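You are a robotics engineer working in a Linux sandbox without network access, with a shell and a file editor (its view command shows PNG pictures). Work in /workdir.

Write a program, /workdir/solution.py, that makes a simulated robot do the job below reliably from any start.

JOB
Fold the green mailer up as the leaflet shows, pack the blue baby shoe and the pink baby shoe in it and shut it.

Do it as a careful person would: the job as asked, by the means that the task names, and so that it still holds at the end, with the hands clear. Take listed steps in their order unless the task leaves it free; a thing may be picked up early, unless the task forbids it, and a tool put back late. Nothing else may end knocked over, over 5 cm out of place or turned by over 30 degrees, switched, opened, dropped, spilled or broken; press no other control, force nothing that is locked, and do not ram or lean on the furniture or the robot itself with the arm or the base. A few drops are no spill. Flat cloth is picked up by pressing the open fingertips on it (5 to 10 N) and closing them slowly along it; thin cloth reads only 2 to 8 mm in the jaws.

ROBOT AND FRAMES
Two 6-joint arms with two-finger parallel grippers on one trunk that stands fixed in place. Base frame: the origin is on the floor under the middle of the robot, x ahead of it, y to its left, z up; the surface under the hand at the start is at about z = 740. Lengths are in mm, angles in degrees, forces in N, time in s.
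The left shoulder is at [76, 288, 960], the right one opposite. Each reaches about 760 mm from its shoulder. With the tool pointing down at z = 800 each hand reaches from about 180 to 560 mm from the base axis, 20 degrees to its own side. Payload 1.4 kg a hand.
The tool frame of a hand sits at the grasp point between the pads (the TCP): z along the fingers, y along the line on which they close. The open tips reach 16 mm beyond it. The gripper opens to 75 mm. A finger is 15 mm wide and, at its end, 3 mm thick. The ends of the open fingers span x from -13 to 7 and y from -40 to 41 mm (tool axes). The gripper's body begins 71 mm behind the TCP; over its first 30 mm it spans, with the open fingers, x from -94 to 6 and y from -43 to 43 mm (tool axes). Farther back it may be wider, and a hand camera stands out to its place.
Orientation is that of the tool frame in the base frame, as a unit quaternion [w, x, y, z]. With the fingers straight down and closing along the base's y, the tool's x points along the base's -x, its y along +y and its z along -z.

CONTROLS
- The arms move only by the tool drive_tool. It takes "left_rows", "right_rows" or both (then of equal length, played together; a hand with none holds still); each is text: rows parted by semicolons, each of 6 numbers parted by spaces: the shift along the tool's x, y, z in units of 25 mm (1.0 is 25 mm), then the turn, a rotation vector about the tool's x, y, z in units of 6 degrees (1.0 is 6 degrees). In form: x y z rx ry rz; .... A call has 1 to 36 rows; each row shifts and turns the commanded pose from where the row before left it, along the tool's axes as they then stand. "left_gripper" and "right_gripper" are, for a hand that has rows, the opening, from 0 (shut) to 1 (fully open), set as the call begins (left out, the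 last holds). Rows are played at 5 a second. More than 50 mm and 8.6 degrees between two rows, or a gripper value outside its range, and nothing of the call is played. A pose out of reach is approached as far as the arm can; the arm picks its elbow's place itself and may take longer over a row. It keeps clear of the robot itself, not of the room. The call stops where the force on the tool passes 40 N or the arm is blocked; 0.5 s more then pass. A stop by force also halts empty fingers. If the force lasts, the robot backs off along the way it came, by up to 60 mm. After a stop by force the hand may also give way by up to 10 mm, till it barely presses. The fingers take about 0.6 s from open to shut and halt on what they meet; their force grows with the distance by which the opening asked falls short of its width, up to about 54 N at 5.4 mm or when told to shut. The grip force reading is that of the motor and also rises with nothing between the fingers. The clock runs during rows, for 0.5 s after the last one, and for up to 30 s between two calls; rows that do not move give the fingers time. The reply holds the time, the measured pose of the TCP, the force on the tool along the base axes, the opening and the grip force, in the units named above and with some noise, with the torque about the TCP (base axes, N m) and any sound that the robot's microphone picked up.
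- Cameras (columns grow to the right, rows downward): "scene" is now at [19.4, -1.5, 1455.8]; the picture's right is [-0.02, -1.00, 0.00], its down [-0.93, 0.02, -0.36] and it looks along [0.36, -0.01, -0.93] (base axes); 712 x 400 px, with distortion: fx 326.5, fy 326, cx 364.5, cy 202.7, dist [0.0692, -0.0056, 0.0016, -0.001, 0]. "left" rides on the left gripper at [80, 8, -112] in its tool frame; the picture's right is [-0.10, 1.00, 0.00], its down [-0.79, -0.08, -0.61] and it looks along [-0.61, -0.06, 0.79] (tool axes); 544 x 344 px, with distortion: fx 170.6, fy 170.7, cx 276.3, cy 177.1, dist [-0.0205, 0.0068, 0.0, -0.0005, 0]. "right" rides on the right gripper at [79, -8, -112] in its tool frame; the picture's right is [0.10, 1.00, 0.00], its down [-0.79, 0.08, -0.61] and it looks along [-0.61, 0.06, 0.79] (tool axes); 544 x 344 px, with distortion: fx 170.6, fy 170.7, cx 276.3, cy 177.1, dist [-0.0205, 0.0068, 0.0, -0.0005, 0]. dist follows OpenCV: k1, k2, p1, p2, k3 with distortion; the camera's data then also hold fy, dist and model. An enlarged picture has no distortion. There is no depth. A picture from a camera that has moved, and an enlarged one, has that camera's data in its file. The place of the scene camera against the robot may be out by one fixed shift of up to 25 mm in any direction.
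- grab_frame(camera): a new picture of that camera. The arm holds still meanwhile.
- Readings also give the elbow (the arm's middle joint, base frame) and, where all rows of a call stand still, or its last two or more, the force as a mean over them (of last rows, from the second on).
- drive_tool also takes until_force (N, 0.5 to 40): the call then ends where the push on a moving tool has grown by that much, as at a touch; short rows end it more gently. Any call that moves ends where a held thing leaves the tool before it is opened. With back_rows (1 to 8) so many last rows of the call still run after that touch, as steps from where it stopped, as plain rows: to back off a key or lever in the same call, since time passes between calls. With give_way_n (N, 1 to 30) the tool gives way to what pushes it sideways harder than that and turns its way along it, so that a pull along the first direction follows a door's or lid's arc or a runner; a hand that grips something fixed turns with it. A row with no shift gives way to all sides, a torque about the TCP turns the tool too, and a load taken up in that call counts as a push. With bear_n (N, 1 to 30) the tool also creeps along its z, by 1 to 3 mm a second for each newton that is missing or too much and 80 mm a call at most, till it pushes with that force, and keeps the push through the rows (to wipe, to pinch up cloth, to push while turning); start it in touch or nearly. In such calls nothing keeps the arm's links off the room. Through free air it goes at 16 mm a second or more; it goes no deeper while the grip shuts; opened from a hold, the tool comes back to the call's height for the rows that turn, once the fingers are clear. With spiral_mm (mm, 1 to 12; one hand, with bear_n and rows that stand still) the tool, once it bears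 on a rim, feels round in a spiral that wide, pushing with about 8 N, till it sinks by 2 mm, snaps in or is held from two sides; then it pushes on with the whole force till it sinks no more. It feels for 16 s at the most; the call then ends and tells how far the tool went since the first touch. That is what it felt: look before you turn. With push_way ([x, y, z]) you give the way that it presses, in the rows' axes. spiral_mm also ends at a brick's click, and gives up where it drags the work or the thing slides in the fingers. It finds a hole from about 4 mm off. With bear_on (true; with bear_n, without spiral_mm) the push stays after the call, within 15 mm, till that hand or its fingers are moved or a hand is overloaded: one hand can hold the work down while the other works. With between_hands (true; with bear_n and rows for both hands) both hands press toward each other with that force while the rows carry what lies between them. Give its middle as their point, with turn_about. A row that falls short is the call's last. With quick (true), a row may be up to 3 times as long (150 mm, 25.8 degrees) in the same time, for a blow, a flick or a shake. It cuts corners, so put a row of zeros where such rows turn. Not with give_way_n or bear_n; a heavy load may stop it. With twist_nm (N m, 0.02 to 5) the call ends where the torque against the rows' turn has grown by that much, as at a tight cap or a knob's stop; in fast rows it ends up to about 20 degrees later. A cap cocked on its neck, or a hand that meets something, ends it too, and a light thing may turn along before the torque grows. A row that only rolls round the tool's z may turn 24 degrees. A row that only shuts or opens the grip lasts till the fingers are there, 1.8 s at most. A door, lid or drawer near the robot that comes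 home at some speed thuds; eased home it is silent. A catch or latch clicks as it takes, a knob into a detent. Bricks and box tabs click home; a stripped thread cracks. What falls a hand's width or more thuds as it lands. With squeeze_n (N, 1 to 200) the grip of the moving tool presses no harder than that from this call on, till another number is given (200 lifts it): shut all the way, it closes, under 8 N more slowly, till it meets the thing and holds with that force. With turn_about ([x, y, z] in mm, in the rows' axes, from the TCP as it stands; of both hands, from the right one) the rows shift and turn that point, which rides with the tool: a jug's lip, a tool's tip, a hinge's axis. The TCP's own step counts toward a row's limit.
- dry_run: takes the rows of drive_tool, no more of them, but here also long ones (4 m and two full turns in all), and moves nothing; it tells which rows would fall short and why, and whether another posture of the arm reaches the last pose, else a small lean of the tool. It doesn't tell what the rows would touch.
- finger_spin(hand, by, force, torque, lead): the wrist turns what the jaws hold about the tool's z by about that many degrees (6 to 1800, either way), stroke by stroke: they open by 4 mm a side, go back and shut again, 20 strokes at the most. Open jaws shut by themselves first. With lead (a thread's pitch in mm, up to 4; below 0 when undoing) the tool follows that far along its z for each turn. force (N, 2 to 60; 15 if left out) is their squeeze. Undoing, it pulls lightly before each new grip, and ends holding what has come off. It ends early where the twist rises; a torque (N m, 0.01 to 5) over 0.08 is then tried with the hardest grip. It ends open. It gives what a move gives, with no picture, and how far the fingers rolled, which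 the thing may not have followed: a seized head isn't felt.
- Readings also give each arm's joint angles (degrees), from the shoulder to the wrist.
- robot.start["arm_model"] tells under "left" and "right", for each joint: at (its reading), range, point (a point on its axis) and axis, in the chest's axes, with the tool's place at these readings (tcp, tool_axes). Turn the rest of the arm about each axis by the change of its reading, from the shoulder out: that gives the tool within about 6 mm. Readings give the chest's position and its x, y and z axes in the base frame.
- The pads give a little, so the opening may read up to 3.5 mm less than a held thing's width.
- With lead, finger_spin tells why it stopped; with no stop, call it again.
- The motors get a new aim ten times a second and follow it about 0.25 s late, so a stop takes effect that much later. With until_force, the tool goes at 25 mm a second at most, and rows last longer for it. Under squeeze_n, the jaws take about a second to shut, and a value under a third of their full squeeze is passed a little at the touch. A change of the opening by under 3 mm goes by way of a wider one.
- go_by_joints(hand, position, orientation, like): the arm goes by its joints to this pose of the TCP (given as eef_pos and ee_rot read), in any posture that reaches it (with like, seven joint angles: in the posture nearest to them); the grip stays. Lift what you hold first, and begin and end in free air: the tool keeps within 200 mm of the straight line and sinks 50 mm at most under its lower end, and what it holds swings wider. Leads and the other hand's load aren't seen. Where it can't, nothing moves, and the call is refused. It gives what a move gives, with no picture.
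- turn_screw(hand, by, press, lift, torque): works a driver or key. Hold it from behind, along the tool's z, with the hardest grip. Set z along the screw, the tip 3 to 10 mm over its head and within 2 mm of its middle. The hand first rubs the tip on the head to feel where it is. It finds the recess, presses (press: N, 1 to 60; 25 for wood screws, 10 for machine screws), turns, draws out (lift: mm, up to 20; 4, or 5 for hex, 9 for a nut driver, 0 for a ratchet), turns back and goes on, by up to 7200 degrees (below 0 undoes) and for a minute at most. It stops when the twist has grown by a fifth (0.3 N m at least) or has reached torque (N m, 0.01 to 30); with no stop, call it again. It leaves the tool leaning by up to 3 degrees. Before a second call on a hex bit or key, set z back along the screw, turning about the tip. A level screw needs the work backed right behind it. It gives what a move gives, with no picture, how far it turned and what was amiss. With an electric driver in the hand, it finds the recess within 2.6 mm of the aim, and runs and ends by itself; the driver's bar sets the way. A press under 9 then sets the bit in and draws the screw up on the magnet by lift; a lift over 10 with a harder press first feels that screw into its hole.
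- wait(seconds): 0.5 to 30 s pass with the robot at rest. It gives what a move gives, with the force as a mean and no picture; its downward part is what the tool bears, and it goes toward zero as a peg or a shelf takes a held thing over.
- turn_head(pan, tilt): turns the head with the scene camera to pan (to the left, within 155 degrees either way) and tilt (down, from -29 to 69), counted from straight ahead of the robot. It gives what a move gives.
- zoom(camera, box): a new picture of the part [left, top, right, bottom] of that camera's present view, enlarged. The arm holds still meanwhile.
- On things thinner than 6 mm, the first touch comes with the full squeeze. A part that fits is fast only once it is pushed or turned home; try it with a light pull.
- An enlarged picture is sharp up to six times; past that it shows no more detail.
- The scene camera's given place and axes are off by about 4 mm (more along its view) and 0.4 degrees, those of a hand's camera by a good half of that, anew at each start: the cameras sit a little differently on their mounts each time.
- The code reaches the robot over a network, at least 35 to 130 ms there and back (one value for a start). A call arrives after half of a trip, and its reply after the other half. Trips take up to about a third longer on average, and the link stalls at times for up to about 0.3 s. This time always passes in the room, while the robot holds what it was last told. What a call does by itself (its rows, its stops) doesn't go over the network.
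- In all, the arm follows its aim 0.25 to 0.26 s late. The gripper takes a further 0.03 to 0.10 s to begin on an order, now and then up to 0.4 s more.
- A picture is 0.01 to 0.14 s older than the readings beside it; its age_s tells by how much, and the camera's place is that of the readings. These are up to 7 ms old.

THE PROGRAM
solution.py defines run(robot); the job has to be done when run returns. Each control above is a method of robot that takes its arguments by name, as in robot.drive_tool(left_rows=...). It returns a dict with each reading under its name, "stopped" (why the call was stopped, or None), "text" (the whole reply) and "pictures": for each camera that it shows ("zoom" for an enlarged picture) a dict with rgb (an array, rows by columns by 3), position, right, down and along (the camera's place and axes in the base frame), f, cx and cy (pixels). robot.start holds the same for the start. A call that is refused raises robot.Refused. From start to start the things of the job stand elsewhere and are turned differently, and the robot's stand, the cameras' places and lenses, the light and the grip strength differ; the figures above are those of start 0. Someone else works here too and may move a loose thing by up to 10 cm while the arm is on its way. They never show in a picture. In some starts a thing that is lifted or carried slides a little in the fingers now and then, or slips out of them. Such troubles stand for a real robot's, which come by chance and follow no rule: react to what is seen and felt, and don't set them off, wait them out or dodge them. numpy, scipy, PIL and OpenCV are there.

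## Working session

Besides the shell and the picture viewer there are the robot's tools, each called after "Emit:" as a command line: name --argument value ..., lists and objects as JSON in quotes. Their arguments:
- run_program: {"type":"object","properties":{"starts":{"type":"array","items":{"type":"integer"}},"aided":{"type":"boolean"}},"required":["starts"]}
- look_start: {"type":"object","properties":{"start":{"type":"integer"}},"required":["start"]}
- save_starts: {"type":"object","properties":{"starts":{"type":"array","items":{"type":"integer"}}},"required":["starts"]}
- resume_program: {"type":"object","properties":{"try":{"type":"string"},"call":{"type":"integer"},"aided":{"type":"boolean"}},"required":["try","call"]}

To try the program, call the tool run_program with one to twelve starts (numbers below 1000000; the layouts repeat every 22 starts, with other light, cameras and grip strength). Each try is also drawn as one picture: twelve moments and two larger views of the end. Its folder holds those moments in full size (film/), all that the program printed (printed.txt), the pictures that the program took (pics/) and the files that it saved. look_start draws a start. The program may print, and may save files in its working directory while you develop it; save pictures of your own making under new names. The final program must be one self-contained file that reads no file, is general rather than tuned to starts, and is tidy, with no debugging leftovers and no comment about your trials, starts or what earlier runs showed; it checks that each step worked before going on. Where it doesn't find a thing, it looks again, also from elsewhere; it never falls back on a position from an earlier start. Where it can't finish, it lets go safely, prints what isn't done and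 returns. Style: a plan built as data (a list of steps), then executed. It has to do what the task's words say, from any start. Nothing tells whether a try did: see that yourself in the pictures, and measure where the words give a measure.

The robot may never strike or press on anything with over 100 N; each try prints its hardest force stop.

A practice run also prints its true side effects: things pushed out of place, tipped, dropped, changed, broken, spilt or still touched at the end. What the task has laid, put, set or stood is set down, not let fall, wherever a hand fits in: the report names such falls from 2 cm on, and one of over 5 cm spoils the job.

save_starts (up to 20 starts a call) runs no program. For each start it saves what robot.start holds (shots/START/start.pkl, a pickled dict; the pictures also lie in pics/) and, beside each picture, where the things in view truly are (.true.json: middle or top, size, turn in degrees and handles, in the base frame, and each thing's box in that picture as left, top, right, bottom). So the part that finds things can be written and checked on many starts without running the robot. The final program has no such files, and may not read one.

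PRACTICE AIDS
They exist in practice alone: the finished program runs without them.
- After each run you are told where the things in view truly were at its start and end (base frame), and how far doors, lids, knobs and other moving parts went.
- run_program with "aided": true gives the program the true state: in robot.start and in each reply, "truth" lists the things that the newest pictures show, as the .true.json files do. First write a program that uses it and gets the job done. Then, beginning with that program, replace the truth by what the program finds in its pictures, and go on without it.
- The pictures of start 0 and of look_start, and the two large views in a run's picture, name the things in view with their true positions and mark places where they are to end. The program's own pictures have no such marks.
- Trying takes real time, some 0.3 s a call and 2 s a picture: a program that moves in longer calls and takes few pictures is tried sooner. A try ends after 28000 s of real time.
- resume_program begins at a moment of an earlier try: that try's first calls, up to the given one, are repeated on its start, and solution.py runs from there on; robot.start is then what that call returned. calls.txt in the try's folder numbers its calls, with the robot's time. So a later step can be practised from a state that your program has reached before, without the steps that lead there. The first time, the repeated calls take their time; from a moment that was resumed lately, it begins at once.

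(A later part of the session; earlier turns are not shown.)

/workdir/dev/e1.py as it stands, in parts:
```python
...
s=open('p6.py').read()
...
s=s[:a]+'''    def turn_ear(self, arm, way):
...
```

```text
truly, at the start (base frame, mm): green mailer middle [443.0, -108.0, 741.0], turned 10.0 degrees; blue baby shoe middle [425.0, 320.0, 768.0], turned 151.0 degrees; green mailer inside top [442.0, -104.0, 743.0], turned 10.0 degrees; pink baby shoe middle [412.0, -431.0, 768.0], turned -132.0 degrees; green mailer left front ear middle [347.0, -225.0, 741.0], turned to -0.0 degrees (shut 90.0, open 0.0); green mailer left outer wall middle [320.0, -129.0, 741.0], turned to 0.0 degrees (shut 90.0, open 0.0); green mailer left wall top middle [280.0, -136.0, 741.0], turned to 0.0 degrees (shut 90.0, open 0.0); green mailer left inner wall middle [242.0, -142.0, 741.0], turned to 0.0 degrees (shut 90.0, open 0.0); green mailer front wall middle [460.0, -207.0, 741.0], turned to 0.0 degrees (shut 90.0, open 0.0); green mailer left back ear middle [314.0, -29.0, 741.0], turned to 0.0 degrees (shut 90.0, open 0.0); green mailer back wall middle [426.0, -9.0, 741.0], turned to -0.0 degrees (shut 90.0, open 0.0); green mailer right front ear middle [572.0, -187.0, 741.0], turned to -0.0 degrees (shut 90.0, open 0.0); green mailer tuck flap middle [393.0, 182.0, 741.0], turned to -0.0 degrees (shut 90.0, open 0.0); green mailer right outer wall middle [566.0, -87.0, 741.0], turned to 0.0 degrees (shut 90.0, open 0.0); green mailer left lid wing middle [306.0, 71.0, 741.0], turned to 0.0 degrees (shut 90.0, open 0.0); green mailer right back ear middle [539.0, 9.0, 741.0], turned to 0.0 degrees (shut 90.0, open 0.0)
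truly, at the end (base frame, mm): green mailer middle [449.0, 151.0, 741.0], turned -89.0 degrees; blue baby shoe middle [472.0, 144.0, 771.0], turned 95.0 degrees; green mailer inside top [453.0, 151.0, 743.0], turned -89.0 degrees; pink baby shoe middle [423.0, 146.0, 771.0], turned -89.0 degrees; yellow duster middle [355.0, -600.0, 757.0]; green mailer left lid wing middle [451.0, 228.0, 847.0], turned to 91.5 degrees (shut 90.0, open 0.0); green mailer left wall top middle [448.0, 236.0, 815.0], turned to 76.9 degrees (shut 90.0, open 0.0); green mailer left front ear middle [411.0, 236.0, 778.0], turned to 89.6 degrees (shut 90.0, open 0.0); green mailer tuck flap middle [404.0, 150.0, 905.0], turned to 66.5 degrees (shut 90.0, open 0.0); green mailer left outer wall middle [448.0, 240.0, 778.0], turned to 89.8 degrees (shut 90.0, open 0.0); green mailer left inner wall middle [448.0, 233.0, 780.0], turned to 102.4 degrees (shut 90.0, open 0.0); green mailer left back ear middle [482.0, 237.0, 776.0], turned to 89.6 degrees (shut 90.0, open 0.0); green mailer front wall middle [384.0, 150.0, 778.0], turned to 87.3 degrees (shut 90.0, open 0.0); green mailer lid middle [474.0, 152.0, 864.0], turned to 36.8 degrees (shut 90.0, open 0.0); green mailer back wall middle [513.0, 152.0, 778.0], turned to 90.9 degrees (shut 90.0, open 0.0); green mailer right lid wing middle [453.0, 76.0, 847.0], turned to 93.2 degrees (shut 90.0, open 0.0)
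truly, parts that move: green mailer left front ear turns from 90 (shut) to 0 (open) degrees: -0 at the start, -23.5 to 157.9 on the way, 89.6 at the end; green mailer left outer wall turns from 90 (shut) to 0 (open) degrees: 0 at the start, -0.1 to 90.4 on the way, 89.8 at the end; green mailer left wall top turns from 90 (shut) to 0 (open) degrees: 0 at the start, -0.3 to 80.6 on the way, 76.9 at the end; green mailer left inner wall turns from 90 (shut) to 0 (open) degrees: 0 at the start, 0 to 136.9 on the way, 102.4 at the end; green mailer front wall turns from 90 (shut) to 0 (open) degrees: 0 at the start, 0 to 146.6 on the way, 87.3 at the end; green mailer left back ear turns from 90 (shut) to 0 (open) degrees: 0 at the start, -15.4 to 144.5 on the way, 89.6 at the end; green mailer back wall turns from 90 (shut) to 0 (open) degrees: -0 at the start, -0.1 to 143.4 on the way, 90.9 at the end; green mailer right front ear turns from 90 (shut) to 0 (open) degrees: -0 at the start, -23.5 to 156.1 on the way, 89.6 at the end
Trouble in the step 'lift the edge of the front flap': it measures front 3 degrees.
Trouble in the step 'press the lid home': it measures lid 69 degrees.
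Trouble in the step 'press the lid home': it measures lid 36 degrees.
gave up at 21

start 61: the program ran to its end; ended at 1359 s after 679 calls; force stops 0; side effects: none; picture: runs/092_start61/film.png
truly, at the start (base frame, mm): green mailer middle [486.0, 44.0, 741.0], turned 129.0 degrees; blue baby shoe middle [528.0, 386.0, 768.0], turned -147.0 degrees; green mailer inside top [483.0, 42.0, 743.0], turned 129.0 degrees; pink baby shoe middle [592.0, -239.0, 768.0], turned 32.0 degrees; green mailer right back ear middle [338.0, 70.0, 741.0], turned to 0.0 degrees (shut 90.0, open 0.0); green mailer right inner wall middle [358.0, 203.0, 741.0], turned to 0.0 degrees (shut 90.0, open 0.0); green mailer right wall top middle [383.0, 172.0, 741.0], turned to 0.0 degrees (shut 90.0, open 0.0); green mailer right outer wall middle [408.0, 141.0, 741.0], turned to 0.0 degrees (shut 90.0, open 0.0); green mailer right lid wing middle [265.0, -1.0, 741.0], turned to 0.0 degrees (shut 90.0, open 0.0); yellow duster middle [455.0, -500.0, 757.0]; green mailer back wall middle [408.0, -19.0, 741.0], turned to -0.0 degrees (shut 90.0, open 0.0); green mailer right front ear middle [492.0, 195.0, 741.0], turned to -0.0 degrees (shut 90.0, open 0.0); green mailer lid middle [331.0, -81.0, 741.0], turned to -0.0 degrees (shut 90.0, open 0.0); green mailer front wall middle [564.0, 107.0, 741.0], turned to 0.0 degrees (shut 90.0, open 0.0); green mailer tuck flap middle [257.0, -141.0, 741.0], turned to -0.0 degrees (shut 90.0, open 0.0); green mailer left back ear middle [481.0, -107.0, 741.0], turned to 0.0 degrees (shut 90.0, open 0.0)
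truly, at the end (base frame, mm): green mailer middle [427.0, 24.0, 741.0], turned -79.0 degrees; blue baby shoe middle [454.0, 25.0, 771.0], turned 102.0 degrees; green mailer inside top [431.0, 24.0, 743.0], turned -79.0 degrees; pink baby shoe middle [401.0, 20.0, 771.0], turned 99.0 degrees; yellow duster middle [455.0, -500.0, 757.0]; green mailer left lid wing middle [416.0, 99.0, 845.0], turned to 91.8 degrees (shut 90.0, open 0.0); green mailer left wall top middle [410.0, 107.0, 815.0], turned to 78.0 degrees (shut 90.0, open 0.0); green mailer left front ear middle [375.0, 100.0, 777.0], turned to 89.6 degrees (shut 90.0, open 0.0); green mailer left outer wall middle [410.0, 110.0, 778.0], turned to 89.7 degrees (shut 90.0, open 0.0); green mailer left inner wall middle [411.0, 104.0, 780.0], turned to 101.3 degrees (shut 90.0, open 0.0); green mailer left back ear middle [445.0, 114.0, 777.0], turned to 89.6 degrees (shut 90.0, open 0.0)
truly, parts that move: green mailer right back ear turns from 90 (shut) to 0 (open) degrees: 0 at the start, -16.3 to 147.3 on the way, 89.6 at the end; green mailer right inner wall turns from 90 (shut) to 0 (open) degrees: 0 at the start, 0 to 137.1 on the way, 103.9 at the end; green mailer right wall top turns from 90 (shut) to 0 (open) degrees: 0 at the start, -0.1 to 80.4 on the way, 75.4 at the end; green mailer right outer wall turns from 90 (shut) to 0 (open) degrees: 0 at the start, -0.1 to 90.4 on the way, 89.8 at the end; green mailer right lid wing turns from 90 (shut) to 0 (open) degrees: 0 at the start, 0 to 158.1 on the way, 94.1 at the end; green mailer back wall turns from 90 (shut) to 0 (open) degrees: -0 at the start, -0.1 to 143.6 on the way, 89.1 at the end; green mailer right front ear turns from 90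 (shut) to 0 (open) degrees: -0 at the start, -27.8 to 156.2 on the way, 89.6 at the end; green mailer lid turns from 90 (shut) to 0 (open) degrees: -0 at the start, -8.2 to 88.2 on the way, 41.3 at the end
Trouble in the step 'shut the lid with its tuck inside': it measures lid 57 degrees.
Trouble in the step 'raise the lid': it measures lid 40 degrees.
gave up at 20

start 62: the program ran to its end; ended at 1305 s after 632 calls; force stops 0; side effects: none; picture: runs/092_start62/film.png
truly, at the start (base frame, mm): green mailer middle [408.0, 102.0, 741.0], turned -62.0 degrees; blue baby shoe middle [363.0, 413.0, 768.0], turned 168.0 degrees; green mailer inside top [412.0, 104.0, 743.0], turned -62.0 degrees; pink baby shoe middle [419.0, -274.0, 768.0], turned -178.0 degrees; green mailer left wall top middle [332.0, 248.0, 741.0], turned to 0.0 degrees (shut 90.0, open 0.0); green mailer left outer wall middle [351.0, 213.0, 741.0], turned to 0.0 degrees (shut 90.0, open 0.0); green mailer left inner wall middle [314.0, 283.0, 741.0], turned to 0.0 degrees (shut 90.0, open 0.0); green mailer left front ear middle [268.0, 157.0, 741.0], turned to -0.0 degrees (shut 90.0, open 0.0); green mailer left back ear middle [444.0, 249.0, 741.0], turned to 0.0 degrees (shut 90.0, open 0.0); yellow duster middle [405.0, -500.0, 757.0]; green mailer front wall middle [320.0, 56.0, 741.0], turned to 0.0 degrees (shut 90.0, open 0.0); green mailer back wall middle [498.0, 149.0, 741.0], turned to -0.0 degrees (shut 90.0, open 0.0); green mailer left lid wing middle [537.0, 287.0, 741.0], turned to 0.0 degrees (shut 90.0, open 0.0); green mailer lid middle [585.0, 194.0, 741.0], turned to -0.0 degrees (shut 90.0, open 0.0); green mailer right outer wall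 middle [466.0, -9.0, 741.0], turned to 0.0 degrees (shut 90.0, open 0.0); green mailer right front ear middle [373.0, -45.0, 741.0], turned to -0.0 degrees (shut 90.0, open 0.0)
truly, at the end (base frame, mm): green mailer middle [444.0, 162.0, 741.0], turned -96.0 degrees; blue baby shoe middle [469.0, 158.0, 771.0], turned 87.0 degrees; green mailer inside top [448.0, 161.0, 743.0], turned -96.0 degrees; pink baby shoe middle [419.0, 163.0, 771.0], turned -97.0 degrees; yellow duster middle [405.0, -500.0, 757.0]; green mailer left lid wing middle [455.0, 237.0, 849.0], turned to 92.3 degrees (shut 90.0, open 0.0); green mailer left front ear middle [417.0, 250.0, 777.0], turned to 89.6 degrees (shut 90.0, open 0.0); green mailer left wall top middle [452.0, 246.0, 815.0], turned to 77.2 degrees (shut 90.0, open 0.0); green mailer tuck flap middle [401.0, 166.0, 911.0], turned to 62.8 degrees (shut 90.0, open 0.0); green mailer left outer wall middle [453.0, 250.0, 778.0], turned to 89.7 degrees (shut 90.0, open 0.0); green mailer left inner wall middle [452.0, 243.0, 780.0], turned to 102.1 degrees (shut 90.0, open 0.0); green mailer front wall middle [379.0, 168.0, 778.0], turned to 88.7 degrees (shut 90.0, open 0.0); green mailer left back ear middle [487.0, 243.0, 776.0], turned to 89.6 degrees (shut 90.0, open 0.0); green mailer lid middle [470.0, 159.0, 865.0], turned to 34.8 degrees (shut 90.0, open 0.0); green mailer right lid wing middle [440.0, 86.0, 849.0], turned to 92.8 degrees (shut 90.0, open 0.0); green mailer back wall middle [507.0, 155.0, 778.0], turned to 91.0 degrees (shut 90.0, open 0.0)
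truly, parts that move: green mailer left wall top turns from 90 (shut) to 0 (open) degrees: 0 at the start, -0.1 to 80.3 on the way, 77.2 at the end; green mailer left outer wall turns from 90 (shut) to 0 (open) degrees: 0 at the start, -0.1 to 90.4 on the way, 89.7 at the end; green mailer left inner wall turns from 90 (shut) to 0 (open) degrees: 0 at the start, 0 to 137.4 on the way, 102.1 at the end; green mailer left front ear turns from 90 (shut) to 0 (open) degrees: -0 at the start, -27.8 to 158 on the way, 89.6 at the end; green mailer left back ear turns from 90 (shut) to 0 (open) degrees: 0 at the start, -17.8 to 148.6 on the way, 89.6 at the end; green mailer front wall turns from 90 (shut) to 0 (open) degrees: 0 at the start, 0 to 148.4 on the way, 88.7 at the end; green mailer back wall turns from 90 (shut) to 0 (open) degrees: -0 at the start, -0.1 to 144.1 on the way, 91 at the end; green mailer left lid wing turns from 90 (shut) to 0 (open) degrees: 0 at the start, -9.4 to 155.6 on the way, 92.3 at the end
Trouble in the step 'lift the edge of the front flap': it measures front 6 degrees.
Trouble in the step 'press the lid home': it measures lid 70 degrees.
Trouble in the step 'press the lid home': it measures lid 35 degrees.
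gave up at 21

start 63: the program ran to its end; ended at 1287 s after 696 calls; force stops 0; side effects: none; picture: runs/092_start63/film.png
truly, at the start (base frame, mm): green mailer middle [459.0, 27.0, 741.0], turned 32.0 degrees; blue baby shoe middle [581.0, 346.0, 768.0], turned -69.0 degrees; green mailer inside top [457.0, 31.0, 743.0], turned 32.0 degrees; pink baby shoe middle [466.0, -256.0, 768.0], turned -68.0 degrees; yellow duster middle [405.0, -600.0, 757.0]; green mailer tuck flap middle [302.0, 277.0, 741.0], turned to -0.0 degrees (shut 90.0, open 0.0); green mailer right lid wing middle [441.0, 252.0, 741.0], turned to 0.0 degrees (shut 90.0, open 0.0); green mailer lid middle [353.0, 196.0, 741.0], turned to -0.0 degrees (shut 90.0, open 0.0); green mailer left front ear middle [416.0, -117.0, 741.0], turned to -0.0 degrees (shut 90.0, open 0.0); green mailer left inner wall middle [287.0, -81.0, 741.0], turned to 0.0 degrees (shut 90.0, open 0.0); green mailer left wall top middle [320.0, -61.0, 741.0], turned to 0.0 degrees (shut 90.0, open 0.0)
truly, at the end (base frame, mm): green mailer middle [411.0, 13.0, 741.0], turned -90.0 degrees; blue baby shoe middle [439.0, 9.0, 771.0], turned 92.0 degrees; green mailer inside top [415.0, 13.0, 743.0], turned -90.0 degrees; pink baby shoe middle [387.0, 12.0, 771.0], turned 88.0 degrees; yellow duster middle [405.0, -600.0, 757.0]; green mailer left wall top middle [410.0, 98.0, 815.0], turned to 77.2 degrees (shut 90.0, open 0.0); green mailer left front ear middle [371.0, 98.0, 780.0], turned to 89.5 degrees (shut 90.0, open 0.0); green mailer left lid wing middle [414.0, 88.0, 828.0], turned to 95.5 degrees (shut 90.0, open 0.0); green mailer left outer wall middle [410.0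, 102.0, 778.0], turned to 89.7 degrees (shut 90.0, open 0.0); green mailer left inner wall middle [410.0, 95.0, 780.0], turned to 102.1 degrees (shut 90.0, open 0.0); green mailer left back ear middle [448.0, 99.0, 779.0], turned to 89.6 degrees (shut 90.0, open 0.0); green mailer right wall top middle [411.0, -72.0, 815.0], turned to 75.6 degrees (shut 90.0, open 0.0); green mailer right front ear middle [372.0, -72.0, 780.0], turned to 89.6 degrees (shut 90.0, open 0.0); green mailer right lid wing middle [415.0, -62.0, 828.0], turned to 93.8 degrees (shut 90.0, open 0.0); green mailer tuck flap middle [347.0, 13.0, 892.0], turned to 24.7 degrees (shut 90.0, open 0.0); green mailer right outer wall middle [411.0, -75.0, 778.0], turned to 89.7 degrees (shut 90.0, open 0.0)
truly, parts that move: green mailer tuck flap turns from 90 (shut) to 0 (open) degrees: -0 at the start, -0 to 87.3 on the way, 24.7 at the end; green mailer right lid wing turns from 90 (shut) to 0 (open) degrees: 0 at the start, 0 to 157.3 on the way, 93.8 at the end; green mailer lid turns from 90 (shut) to 0 (open) degrees: -0 at the start, -8.2 to 93.8 on the way, 60.3 at the end; green mailer left front ear turns from 90 (shut) to 0 (open) degrees: -0 at the start, -27.1 to 153 on the way, 89.5 at the end; green mailer left inner wall turns from 90 (shut) to 0 (open) degrees: 0 at the start, -0.1 to 137.4 on the way, 102.1 at the end; green mailer left wall top turns from 90 (shut) to 0 (open) degrees: 0 at the start, -0.1 to 80.5 on the way, 77.2 at the end; green mailer left lid wing turns from 90 (shut) to 0 (open) degrees: 0 at the start, -14 to 160.2 on the way, 95.5 at the end; green mailer back wall turns from 90 (shut) to 0 (open) degrees: -0 at the start, -0.1 to 143.1 on the way, 84.6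 at the end
Trouble in the step 'lift the edge of the left inner flap': it measures left inner 4 degrees.
Trouble in the step 'lift the edge of the front flap': it measures front 6 degrees.

start 65: the program ran to its end; ended at 1428 s after 723 calls; force stops 0; side effects: none; picture: runs/092_start65/film.png
truly, at the start (base frame, mm): green mailer middle [362.0, 69.0, 741.0], turned -155.0 degrees; blue baby shoe middle [347.0, 343.0, 768.0], turned 142.0 degrees; green mailer inside top [364.0, 66.0, 743.0], turned -155.0 degrees; pink baby shoe middle [317.0, -364.0, 768.0], turned -125.0 degrees; green mailer right back ear middle [301.0, -69.0, 741.0], turned to 0.0 degrees (shut 90.0, open 0.0); green mailer right lid wing middle [352.0, -156.0, 741.0], turned to 0.0 degrees (shut 90.0, open 0.0); green mailer back wall middle [405.0, -22.0, 741.0], turned to -0.0 degrees (shut 90.0, open 0.0); green mailer lid middle [447.0, -111.0, 741.0], turned to -0.0 degrees (shut 90.0, open 0.0); green mailer right outer wall middle [249.0, 16.0, 741.0], turned to -0.0 degrees (shut 90.0, open 0.0); green mailer right wall top middle [213.0, -1.0, 741.0], turned to -0.0 degrees (shut 90.0, open 0.0); green mailer right inner wall middle [177.0, -17.0, 741.0], turned to -0.0 degrees (shut 90.0, open 0.0); green mailer tuck flap middle [487.0, -197.0, 741.0], turned to -0.0 degrees (shut 90.0, open 0.0); green mailer left lid wing middle [541.0, -67.0, 741.0], turned to 0.0 degrees (shut 90.0, open 0.0); green mailer left back ear middle [507.0, 28.0, 741.0], turned to 0.0 degrees (shut 90.0, open 0.0); green mailer right front ear middle [217.0, 111.0, 741.0], turned to -0.0 degrees (shut 90.0, open 0.0); green mailer front wall middle [320.0,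 160.0, 741.0], turned to 0.0 degrees (shut 90.0, open 0.0)
truly, at the end (base frame, mm): green mailer middle [379.0, 48.0, 741.0], turned -103.0 degrees; blue baby shoe middle [403.0, 39.0, 771.0], turned 81.0 degrees; green mailer inside top [382.0, 47.0, 743.0], turned -103.0 degrees; pink baby shoe middle [359.0, 60.0, 771.0], turned -107.0 degrees; yellow duster middle [355.0, -600.0, 757.0]; green mailer left lid wing middle [413.0, 118.0, 866.0], turned to 92.2 degrees (shut 90.0, open 0.0); green mailer left wall top middle [398.0, 131.0, 815.0], turned to 74.2 degrees (shut 90.0, open 0.0); green mailer left front ear middle [363.0, 139.0, 778.0], turned to 89.6 degrees (shut 90.0, open 0.0); green mailer left outer wall middle [399.0, 134.0, 778.0], turned to 89.8 degrees (shut 90.0, open 0.0); green mailer left inner wall middle [397.0, 127.0, 780.0], turned to 105.1 degrees (shut 90.0, open 0.0); green mailer left back ear middle [431.0, 123.0, 776.0], turned to 89.6 degrees (shut 90.0, open 0.0); green mailer tuck flap middle [370.0, 50.0, 937.0], turned to 65.0 degrees (shut 90.0, open 0.0); leaflet middle [677.0, -356.0, 873.0], turned -102.0 degrees; green mailer right lid wing middle [378.0, -29.0, 866.0], turned to 94.1 degrees (shut 90.0, open 0.0); green mailer right wall top middle [359.0, -35.0, 815.0], turned to 74.4 degrees (shut 90.0, open 0.0); green mailer front wall middle [315.0, 63.0, 778.0], turned to 88.3 degrees (shut 90.0, open 0.0)
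truly, parts that move: green mailer right back ear turns from 90 (shut) to 0 (open) degrees: 0 at the start, -18.5 to 147.2 on the way, 89.6 at the end; green mailer right lid wing turns from 90 (shut) to 0 (open) degrees: 0 at the start, 0 to 158.2 on the way, 94.1 at the end; green mailer back wall turns from 90 (shut) to 0 (open) degrees: -0 at the start, -0.1 to 144.4 on the way, 91 at the end; green mailer lid turns from 90 (shut) to 0 (open) degrees: -0 at the start, -8.1 to 39.8 on the way, 16.9 at the end; green mailer right outer wall turns from 90 (shut) to 0 (open) degrees: -0 at the start, -0.1 to 90.4 on the way, 89.8 at the end; green mailer right wall top turns from 90 (shut) to 0 (open) degrees: -0 at the start, -0.1 to 80.2 on the way, 74.4 at the end; green mailer right inner wall turns from 90 (shut) to 0 (open) degrees: -0 at the start, -0 to 138 on the way, 104.9 at the end; green mailer tuck flap turns from 90 (shut) to 0 (open) degrees: -0 at the start, -0 to 125.9 on the way, 65 at the end
Trouble in the step 'lift the edge of the front flap': it measures front 7 degrees.
Trouble in the step 'shut the lid with its tuck inside': the lid sticks.
Trouble in the step 'shut the lid with its tuck inside': it measures lid 27 degrees.
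gave up at 20

start 75: the program ran to its end; ended at 1181 s after 631 calls; force stops 2, the hardest at 42 N; side effects: none; picture: runs/092_start75/film.png
truly, at the start (base frame, mm): green mailer middle [436.0, 136.0, 741.0], turned -122.0 degrees; blue baby shoe middle [297.0, 466.0, 768.0], turned -146.0 degrees; green mailer inside top [440.0, 134.0, 743.0], turned -122.0 degrees; pink baby shoe middle [372.0, -291.0, 768.0], turned 63.0 degrees; green mailer right inner wall middle [330.0, -38.0, 741.0], turned to 0.0 degrees (shut 90.0, open 0.0); green mailer front wall middle [351.0, 189.0, 741.0], turned to 0.0 degrees (shut 90.0, open 0.0); green mailer right wall top middle [350.0, -4.0, 741.0], turned to 0.0 degrees (shut 90.0, open 0.0); green mailer left front ear middle [412.0, 285.0, 741.0], turned to -0.0 degrees (shut 90.0, open 0.0); green mailer right outer wall middle [371.0, 30.0, 741.0], turned to 0.0 degrees (shut 90.0, open 0.0); green mailer right front ear middle [292.0, 91.0, 741.0], turned to -0.0 degrees (shut 90.0, open 0.0); green mailer left outer wall middle [502.0, 243.0, 741.0], turned to 0.0 degrees (shut 90.0, open 0.0); green mailer right back ear middle [461.0, -13.0, 741.0], turned to 0.0 degrees (shut 90.0, open 0.0); green mailer left wall top middle [523.0, 277.0, 741.0], turned to 0.0 degrees (shut 90.0, open 0.0); green mailer left inner wall middle [543.0, 310.0, 741.0], turned to 0.0 degrees (shut 90.0, open 0.0); green mailer back wall middle [522.0, 84.0, 741.0], turned to -0.0 degrees (shut 90.0, open 0.0); green mailer left back ear middle [581.0, 181.0, 741.0], turned to 0.0 degrees (shut 90.0, open 0.0)
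truly, at the end (base frame, mm): green mailer middle [472.0, 114.0, 741.0], turned -96.0 degrees; blue baby shoe middle [262.0, 483.0, 768.0], turned 179.0 degrees; green mailer inside top [476.0, 114.0, 743.0], turned -96.0 degrees; pink baby shoe middle [377.0, -339.0, 768.0], turned -2.0 degrees; yellow duster middle [305.0, -550.0, 757.0]; green mailer left wall top middle [486.0, 250.0, 801.0], turned to 8.8 degrees (shut 90.0, open 0.0); green mailer left inner wall middle [483.0, 224.0, 827.0], turned to 80.7 degrees (shut 90.0, open 0.0); green mailer left front ear middle [444.0, 202.0, 778.0], turned to 91.3 degrees (shut 90.0, open 0.0); green mailer left outer wall middle [484.0, 225.0, 770.0], turned to 50.8 degrees (shut 90.0, open 0.0); green mailer left lid wing middle [555.0, 211.0, 877.0], turned to -1.4 degrees (shut 90.0, open 0.0); green mailer front wall middle [407.0, 121.0, 778.0], turned to 87.4 degrees (shut 90.0, open 0.0); green mailer left back ear middle [518.0, 196.0, 778.0], turned to 86.6 degrees (shut 90.0, open 0.0); green mailer tuck flap middle [550.0, 106.0, 972.0], turned to 0.0 degrees (shut 90.0, open 0.0); leaflet middle [658.0, -313.0, 873.0], turned -76.0 degrees; green mailer lid middle [544.0, 107.0, 877.0], turned to -0.3 degrees (shut 90.0, open 0.0)
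truly, parts that move: green mailer right inner wall turns from 90 (shut) to 0 (open) degrees: 0 at the start, -0.1 to 137.8 on the way, 108.8 at the end; green mailer front wall turns from 90 (shut) to 0 (open) degrees: 0 at the start, 0 to 145.8 on the way, 87.4 at the end; green mailer right wall top turns from 90 (shut) to 0 (open) degrees: 0 at the start, -0.2 to 80.3 on the way, 70.3 at the end; green mailer left front ear turns from 90 (shut) to 0 (open) degrees: -0 at the start, -21.5 to 153.4 on the way, 91.3 at the end; green mailer right outer wall turns from 90 (shut) to 0 (open) degrees: 0 at the start, -0.1 to 90.4 on the way, 89.9 at the end; green mailer right front ear turns from 90 (shut) to 0 (open) degrees: -0 at the start, -21.5 to 157 on the way, 89.6 at the end; green mailer left outer wall turns from 90 (shut) to 0 (open) degrees: 0 at the start, -0.1 to 90.4 on the way, 50.8 at the end; green mailer right back ear turns from 90 (shut) to 0 (open) degrees: 0 at the start, -17.5 to 148.2 on the way, 89.6 at the end
Trouble in the step 'lift the edge of the right inner flap': it measures right inner 1 degrees.
Trouble in the step 'lift the edge of the front flap': it measures front 7 degrees.
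Trouble in the step 'fold the left wall over the ears until it clicks': a move was cut short (stopped in row 2 (left hand): the force on the tool passed its limit at 42 N (the readings are from after the stop); the commanded pose is now the measured one).
Trouble in the step 'fold the left wall over the ears until it clicks': a move was cut short (stopped in row 5 (left hand): the force on the tool passed its limit at 41 N (the readings are from after the stop); the commanded pose is now the measured one).
Trouble in the step 'fold the left wall over the ears until it clicks': the left wall is not between the fingers.
Trouble in the step 'fold the left wall over the ears until it clicks': the left inner wall does not click home.
Trouble in the step 'fold the left wall over the ears until it clicks': the left inner wall does not click home.
gave up at 14

start 82: the program ran to its end; ended at 1423 s after 744 calls; force stops 0; side effects: none; picture: runs/092_start82/film.png
truly, at the start (base frame, mm): green mailer middle [309.0, -39.0, 741.0], turned -54.0 degrees; blue baby shoe middle [331.0, 274.0, 768.0], turned -146.0 degrees; green mailer inside top [312.0, -37.0, 743.0], turned -54.0 degrees; pink baby shoe middle [367.0, -373.0, 768.0], turned -1.0 degrees; green mailer right outer wall middle [383.0, -140.0, 741.0], turned to 0.0 degrees (shut 90.0, open 0.0); green mailer right wall top middle [407.0, -172.0, 741.0], turned to 0.0 degrees (shut 90.0, open 0.0); green mailer right front ear middle [296.0, -189.0, 741.0], turned to -0.0 degrees (shut 90.0, open 0.0); green mailer right inner wall middle [430.0, -204.0, 741.0], turned to 0.0 degrees (shut 90.0, open 0.0); green mailer left outer wall middle [235.0, 62.0, 741.0], turned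 to 0.0 degrees (shut 90.0, open 0.0); green mailer left wall top middle [212.0, 94.0, 741.0], turned to 0.0 degrees (shut 90.0, open 0.0); green mailer left back ear middle [322.0, 111.0, 741.0], turned to 0.0 degrees (shut 90.0, open 0.0); green mailer right back ear middle [456.0, -72.0, 741.0], turned to 0.0 degrees (shut 90.0, open 0.0); green mailer front wall middle [228.0, -98.0, 741.0], turned to 0.0 degrees (shut 90.0, open 0.0); green mailer left inner wall middle [188.0, 126.0, 741.0], turned to 0.0 degrees (shut 90.0, open 0.0); green mailer left front ear middle [162.0, -6.0, 741.0], turned to -0.0 degrees (shut 90.0, open 0.0); green mailer back wall middle [390.0, 21.0, 741.0], turned to -0.0 degrees (shut 90.0, open 0.0)
truly, at the end (base frame, mm): green mailer middle [359.0, 88.0, 741.0], turned -86.0 degrees; blue baby shoe middle [382.0, 95.0, 771.0], turned -89.0 degrees; green mailer inside top [363.0, 88.0, 743.0], turned -86.0 degrees; pink baby shoe middle [329.0, 87.0, 771.0], turned 93.0 degrees; yellow duster middle [305.0, -650.0, 757.0]; green mailer left wall top middle [354.0, 173.0, 815.0], turned to 75.9 degrees (shut 90.0, open 0.0); green mailer left front ear middle [317.0, 171.0, 778.0], turned to 89.6 degrees (shut 90.0, open 0.0); green mailer left outer wall middle [353.0, 176.0, 778.0], turned to 89.8 degrees (shut 90.0, open 0.0); green mailer left inner wall middle [354.0, 169.0, 780.0], turned to 103.4 degrees (shut 90.0, open 0.0); green mailer left lid wing middle [358.0, 164.0, 785.0], turned to 93.4 degrees (shut 90.0, open 0.0); green mailer left back ear middle [389.0, 176.0, 777.0], turned to 89.6 degrees (shut 90.0, open 0.0); green mailer lid middle [363.0, 88.0, 812.0], turned to 93.6 degrees (shut 90.0, open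 0.0); leaflet middle [654.0, -373.0, 873.0], turned -79.0 degrees; green mailer front wall middle [294.0, 84.0, 778.0], turned to 88.0 degrees (shut 90.0, open 0.0); green mailer tuck flap middle [300.0, 84.0, 777.0], turned to 85.8 degrees (shut 90.0, open 0.0); green mailer back wall middle [424.0, 93.0, 778.0], turned to 88.5 degrees (shut 90.0, open 0.0)
truly, parts that move: green mailer right outer wall turns from 90 (shut) to 0 (open) degrees: 0 at the start, -0.1 to 90.5 on the way, 89.9 at the end; green mailer right wall top turns from 90 (shut) to 0 (open) degrees: 0 at the start, -1.8 to 80.5 on the way, 72 at the end; green mailer right front ear turns from 90 (shut) to 0 (open) degrees: -0 at the start, -23.2 to 158.9 on the way, 89.6 at the end; green mailer right inner wall turns from 90 (shut) to 0 (open) degrees: 0 at the start, 0 to 125 on the way, 107.2 at the end; green mailer left outer wall turns from 90 (shut) to 0 (open) degrees: 0 at the start, -1.4 to 90.4 on the way, 89.8 at the end; green mailer left wall top turns from 90 (shut) to 0 (open) degrees: 0 at the start, -0.1 to 80.7 on the way, 75.9 at the end; green mailer left back ear turns from 90 (shut) to 0 (open) degrees: 0 at the start, -15.2 to 143.2 on the way, 89.6 at the end; green mailer right back ear turns from 90 (shut) to 0 (open) degrees: 0 at the start, -15.2 to 146.8 on the way, 89.6 at the end
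Trouble in the step 'lift the edge of the front flap': it measures front 6 degrees.
Trouble in the step 'shut the lid with its tuck inside': the lid sticks.
```

```bash
cd /workdir/runs; for s in 78 59 62 51 54 82; do echo == $s; grep -A30 "^fold the tuck" 092_start$s/log.txt | grep -v provoke | cut -c1-190 | head -6; python3 - <<E
import re
for l in open('092_start$s/lid.txt').readlines()[:14]:
    g=lambda k:(re.findall(k+r'=(-?\d+)',l)+['-'])[0]
    b=re.findall(r'\[([^\]]*)\]',l); f=lambda s:' '.join('%d'%round(float(x)) for x in s.replace(',',' ').split())
    print(l.split()[0],'b',g('bac'),'L',g('lid'),'T',g('tuc'),'w',g('Lwin'),g('Rwin'),'@',f(b[0]),'e',f(b[1]),'F',f(b[2]))
E
done
```

```text
== 78
fold the tuck [586 1094s] 392,15,-89 d(-12,-8,-1) lid=1/-0 tuc=48/0 Rwin=110/94
square the wings [591 1108s] 392,15,-89 d(-12,-8,-1) tuc=51/0
shut the lid with its tuck inside [630 1167s] 377,16,-88 d(-11,-8,-0) bac=92/91 lid=80/40 tuc=100/116 Rwin=74/94 Lwin=74/90
  FAILED press the lid home :: it measures lid 44 degrees [] [637 1193s] 426,80,-94 d(-12,-9,-0) lid=44/45 tuc=50/58 Rwin=95/94 Lwin=104/90
  FAILED press the lid home :: it measures lid 47 degrees [] [644 1223s] 440,152,-101 d(-11,-10,0) lid=47/46 tuc=55/58
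597 b 84 L 0 T 47 w 90 - @ 404 23 e -2 1 4 F 2 -2 -1
601 b 84 L 11 T 90 w 90 94 @ 404 23 e 0 2 -2 F -2 3 4
603 b 87 L 16 T 93 w 90 94 @ 404 23 e -1 9 5 F 1 0 3
605 b 88 L 30 T 98 w 90 94 @ 404 23 e 1 2 0 F 3 -4 2
607 b 88 L 39 T 105 w 90 94 @ 404 23 e 2 -1 -1 F 3 -4 2
609 b 88 L 33 T 118 w 90 94 @ 404 23 e 0 3 1 F 2 -2 2
611 b 88 L 40 T 122 w 90 94 @ 404 23 e 0 3 3 F 0 -1 4
613 b 88 L 48 T 126 w 90 94 @ 404 23 e -2 5 2 F 1 0 6
615 b 88 L 61 T 128 w 90 94 @ 404 23 e -2 7 4 F 2 0 8
618 b 91 L 65 T 117 w 90 94 @ 396 24 e -3 5 -1 F 0 3 3
620 b 91 L 66 T 116 w 90 94 @ 395 24 e -1 7 5 F 3 -5 17
623 b 91 L 66 T 116 w 90 94 @ 395 24 e -1 7 5 F 2 -3 16
625 b 91 L 40 T - w 90 94 @ 388 24 e 0 -9 -4 F -1 2 1
== 59
fold the tuck [585 1118s] 400,7,-89 d(-0,-6,0) tuc=48/0 Rwin=110/93
square the wings [590 1132s] 400,7,-89 d(-0,-6,0) lid=2/-0 tuc=43/0
shut the lid with its tuck inside [630 1193s] 384,8,-89 d(-0,-5,-0) bac=92/91 lid=84/42 tuc=94/113 Rwin=74/93 Lwin=74/92 Ltop=90/77 Linn=90/102
  FAILED press the lid home :: it measures lid 69 degrees [] [637 1218s] 406,76,-91 d(-1,-7,1) lid=69/34 tuc=100/72 Rwin=110/94 Lwin=110/92
  FAILED press the lid home :: it measures lid 36 degrees [] [644 1249s] 448,145,-88 d(-1,-6,1) lid=36/37 tuc=75/66 Rwin=95/93 Lwin=80/92
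597 b 84 L 0 T 48 w 92 - @ 398 12 e -1 2 3 F 3 -3 -2
601 b 84 L 13 T 88 w - 94 @ 398 12 e 2 0 -4 F -2 2 3
603 b 87 L 17 T 89 w - 94 @ 398 12 e 2 6 4 F 2 -3 2
605 b 87 L 30 T 96 w 92 94 @ 398 12 e 2 2 0 F 4 -4 2
607 b 87 L 38 T 104 w 92 94 @ 398 12 e 1 -2 -1 F 3 -4 2
609 b 87 L 31 T 118 w 92 94 @ 398 12 e -2 5 1 F 2 -3 2
611 b 87 L 39 T 121 w 92 94 @ 398 12 e -2 2 3 F 0 -1 3
613 b 88 L 47 T 126 w 92 94 @ 398 12 e -2 6 2 F 0 0 6
615 b 88 L 60 T 128 w 92 94 @ 398 12 e -2 7 3 F 1 -1 6
618 b 91 L 64 T 115 w 92 93 @ 388 13 e -3 1 -1 F 0 1 2
620 b 91 L 68 T 113 w 92 93 @ 387 13 e -1 2 3 F 3 -5 14
623 b 91 L 68 T 113 w 92 93 @ 388 13 e -1 3 3 F 1 -4 15
625 b 91 L 42 T - w 92 93 @ 384 13 e -1 -11 -4 F -1 3 0
== 62
fold the tuck [567 1150s] 411,25,-88 d(8,7,-0) lid=3/-0 tuc=43/0 Rwin=110/93
square the wings [572 1164s] 411,25,-88 d(8,7,-0) lid=1/-0 tuc=46/0
shut the lid with its tuck inside [612 1230s] 395,26,-89 d(8,7,0) bac=91/91 lid=81/40 tuc=100/116 Rwin=75/93 Lwin=72/93
  FAILED press the lid home :: it measures lid 70 degrees [] [619 1256s] 436,95,-91 d(8,6,-0) lid=70/36 tuc=100/63 Rwin=89/92
  FAILED press the lid home :: it measures lid 35 degrees [] [626 1288s] 452,167,-95 d(8,5,1) lid=35/35 tuc=66/63 Rwin=92/93
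579 b 84 L 0 T 46 w 93 - @ 402 18 e -2 2 4 F 2 -4 -2
583 b 84 L 10 T 88 w - 93 @ 402 18 e 2 1 -3 F -2 3 4
585 b 88 L 14 T 90 w 93 93 @ 402 18 e 1 10 6 F 0 0 3
587 b 88 L 28 T 97 w 93 93 @ 402 18 e 3 2 1 F 3 -3 3
589 b 88 L 37 T 104 w 93 93 @ 402 18 e 3 -2 -1 F 3 -4 2
591 b 88 L 32 T 116 w 93 93 @ 404 20 e -2 3 1 F 3 -3 2
593 b 89 L 40 T 120 w 93 93 @ 404 20 e -2 2 2 F 1 -1 4
595 b 89 L 46 T 125 w 93 93 @ 404 20 e -3 5 3 F 0 -2 5
597 b 89 L 59 T 129 w 93 93 @ 404 20 e -3 8 3 F 0 -1 6
600 b 91 L 63 T 117 w 93 93 @ 396 19 e -3 7 -1 F -1 3 4
602 b 91 L 67 T 116 w 93 93 @ 394 20 e -1 7 4 F 2 -4 13
605 b 91 L 67 T 116 w 93 93 @ 394 20 e -2 6 4 F 3 -3 14
607 b 91 L 40 T - w 93 93 @ 387 19 e 1 -9 -5 F -2 2 0
== 51
fold the tuck [680 1278s] 392,31,-88 d(-5,11,-0) bac=89/84 tuc=52/0 Rwin=104/92
square the wings [685 1292s] 392,31,-88 d(-5,11,-0) lid=-6/-0 tuc=48/0
  FAILED shut the lid with its tuck inside :: it measures lid 54 degrees [] [726 1355s] 372,33,-87 d(-5,12,0) bac=90/90 lid=54/53 tuc=69/112
    peek held [737 1389s] 372,33,-87 d(-65,38,-32) tilt8 lid=54/22 tuc=69/52
  FAILED raise the lid :: it measures lid 39 degrees [] [741 1396s] 373,31,-87 d(-5,12,-1) lid=39/40 tuc=50/54 Lwin=110/93
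691 b 84 L 0 T 46 w 94 - @ 394 19 e -2 2 5 F 2 -2 -2
695 b 84 L 12 T 82 w - 92 @ 393 19 e 0 1 -2 F -2 2 3
697 b 88 L 19 T 88 w - 92 @ 393 19 e 0 9 4 F 0 2 4
699 b 88 L 33 T 87 w 94 92 @ 393 19 e 2 1 2 F 2 -1 3
701 b 88 L 42 T 93 w 94 92 @ 396 19 e 2 -2 0 F 1 -3 3
703 b 88 L 40 T 107 w 94 92 @ 396 19 e 0 -1 0 F 0 -3 3
705 b 88 L 46 T 112 w 94 92 @ 396 19 e 0 2 2 F 0 -2 5
707 b 88 L 53 T 120 w 94 92 @ 396 19 e -2 6 1 F 1 -1 5
709 b 91 L 57 T 130 w 94 92 @ 394 20 e -3 10 4 F 0 1 6
712 b 91 L 64 T 115 w 94 92 @ 382 21 e -4 6 0 F -1 2 3
714 b 91 L 68 T 112 w 94 92 @ 381 21 e -3 6 4 F 1 -3 11
716 b 90 L 84 T 113 w 94 92 @ 384 21 e -3 26 11 F 2 -2 22
719 b 90 L 85 T 112 w 94 92 @ 383 22 e -4 26 10 F 2 1 20
721 b 90 L 53 T - w 94 92 @ 377 21 e 0 -4 -2 F -1 3 2
== 54
fold the tuck [602 1149s] 398,18,-88 d(-9,5,0) lid=2/-1 tuc=52/0 Rwin=101/95
square the wings [607 1163s] 399,18,-88 d(-8,5,0) tuc=66/0
  FAILED shut the lid with its tuck inside :: the lid sticks [] [626 1193s] 398,18,-88 d(-10,5,-1) tuc=66/115 Rwin=60/95 Lwin=60/89
    peek held [642 1234s] 399,18,-87 d(-10,5,1) lid=2/-6 tuc=66/62 Rinn=90/105 Lwin=60/156
fold the left wing [647 1242s] 401,19,-87 d(-9,6,1) lid=-3/-1 Lwin=95/156
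    peek held [662 1283s] 400,20,-88 d(-10,6,0) lid=-3/-8 Rwin=60/158 Lwin=95/93 Linn=90/104
616 b 84 L -3 T 51 w 89 - @ 409 13 e 0 1 2 F 2 -3 0
618 b 84 L 4 T 98 w 89 95 @ 408 13 e 2 -4 -7 F -2 2 3
620 b 84 L 0 T 68 w 89 95 @ 408 13 e 1 7 4 F 2 -2 0
622 b 84 L 8 T 84 w 89 95 @ 408 13 e -2 15 9 F 1 -2 5
624 b 84 L 7 T 115 w 89 95 @ 408 13 e -5 26 14 F 4 -3 15
626 b 85 L 2 T - w 89 - @ 408 13 e -1 2 -1 F -1 1 0
685 b 84 L -1 T 61 w 93 - @ 410 14 e -2 2 3 F 2 -2 -2
689 b 84 L 8 T 90 w - 95 @ 410 14 e 2 -2 -6 F -2 2 2
691 b 88 L 13 T 95 w 93 95 @ 410 14 e 0 10 3 F -3 3 2
693 b 89 L 15 T 102 w 93 95 @ 410 14 e 0 4 4 F 1 0 3
695 b 89 L 19 T 111 w 93 95 @ 410 14 e -1 6 4 F 1 -1 3
697 b 90 L 16 T 111 w 93 95 @ 410 14 e -3 13 4 F 1 0 4
699 b 91 L 22 T 115 w 93 95 @ 410 14 e -2 9 5 F 0 0 14
701 b 91 L 1 T 112 w 93 95 @ 398 -113 e 0 2 -2 F -1 3 0
== 82
fold the tuck [619 1183s] 388,83,-88 d(3,-3,0) lid=1/-1 tuc=48/0
square the wings [624 1197s] 388,82,-88 d(3,-4,0) tuc=66/0
  FAILED shut the lid with its tuck inside :: the lid sticks [] [643 1227s] 387,82,-88 d(29,-2,1) bac=84/88 tuc=66/48 Rwin=60/94 Lwin=60/89
    peek held [661 1269s] 377,84,-88 d(3,-2,0) lid=2/-5 Rwin=60/86 Rinn=77/107 Lwin=60/156
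fold the left wing [666 1277s] 378,84,-88 d(3,-2,-0) bac=86/84 lid=-3/-1 tuc=46/48 Lwin=95/156
    peek held [681 1318s] 376,83,-89 d(2,-4,-1) lid=-3/-6 Rwin=60/159 Rtop=90/72 Lwin=95/93 Linn=88/103
631 b 84 L -3 T 51 w 90 - @ 384 86 e -3 1 4 F 3 -3 0
635 b 84 L 0 T 44 w 89 94 @ 384 86 e 4 -3 -9 F -3 3 1
637 b 84 L 4 T 51 w 89 94 @ 383 86 e -1 10 8 F 3 -2 1
639 b 87 L 12 T 50 w 89 94 @ 383 86 e -3 16 9 F 3 0 5
641 b 88 L 4 T 48 w 89 94 @ 383 86 e -5 35 20 F 4 -1 18
643 b 88 L 2 T - w 89 94 @ 358 84 e -1 0 -1 F -1 1 2
702 b 84 L 0 T 47 w 94 - @ 368 87 e -3 0 4 F 3 -1 -2
706 b 84 L 13 T 86 w - 95 @ 368 87 e 1 2 -3 F -2 4 3
708 b 88 L 20 T 90 w 94 95 @ 368 87 e 1 8 2 F 1 -1 1
710 b 88 L 33 T 88 w 94 95 @ 368 87 e 3 1 2 F -1 0 3
712 b 88 L 42 T 92 w 94 95 @ 371 89 e 1 -2 1 F 4 -5 1
714 b 88 L 41 T 107 w 93 95 @ 372 90 e -2 1 0 F 2 -3 3
716 b 88 L 48 T 111 w 93 95 @ 372 90 e 0 2 3 F 0 -2 4
718 b 88 L 56 T 115 w 93 95 @ 372 90 e -1 4 3 F 0 -2 6
```

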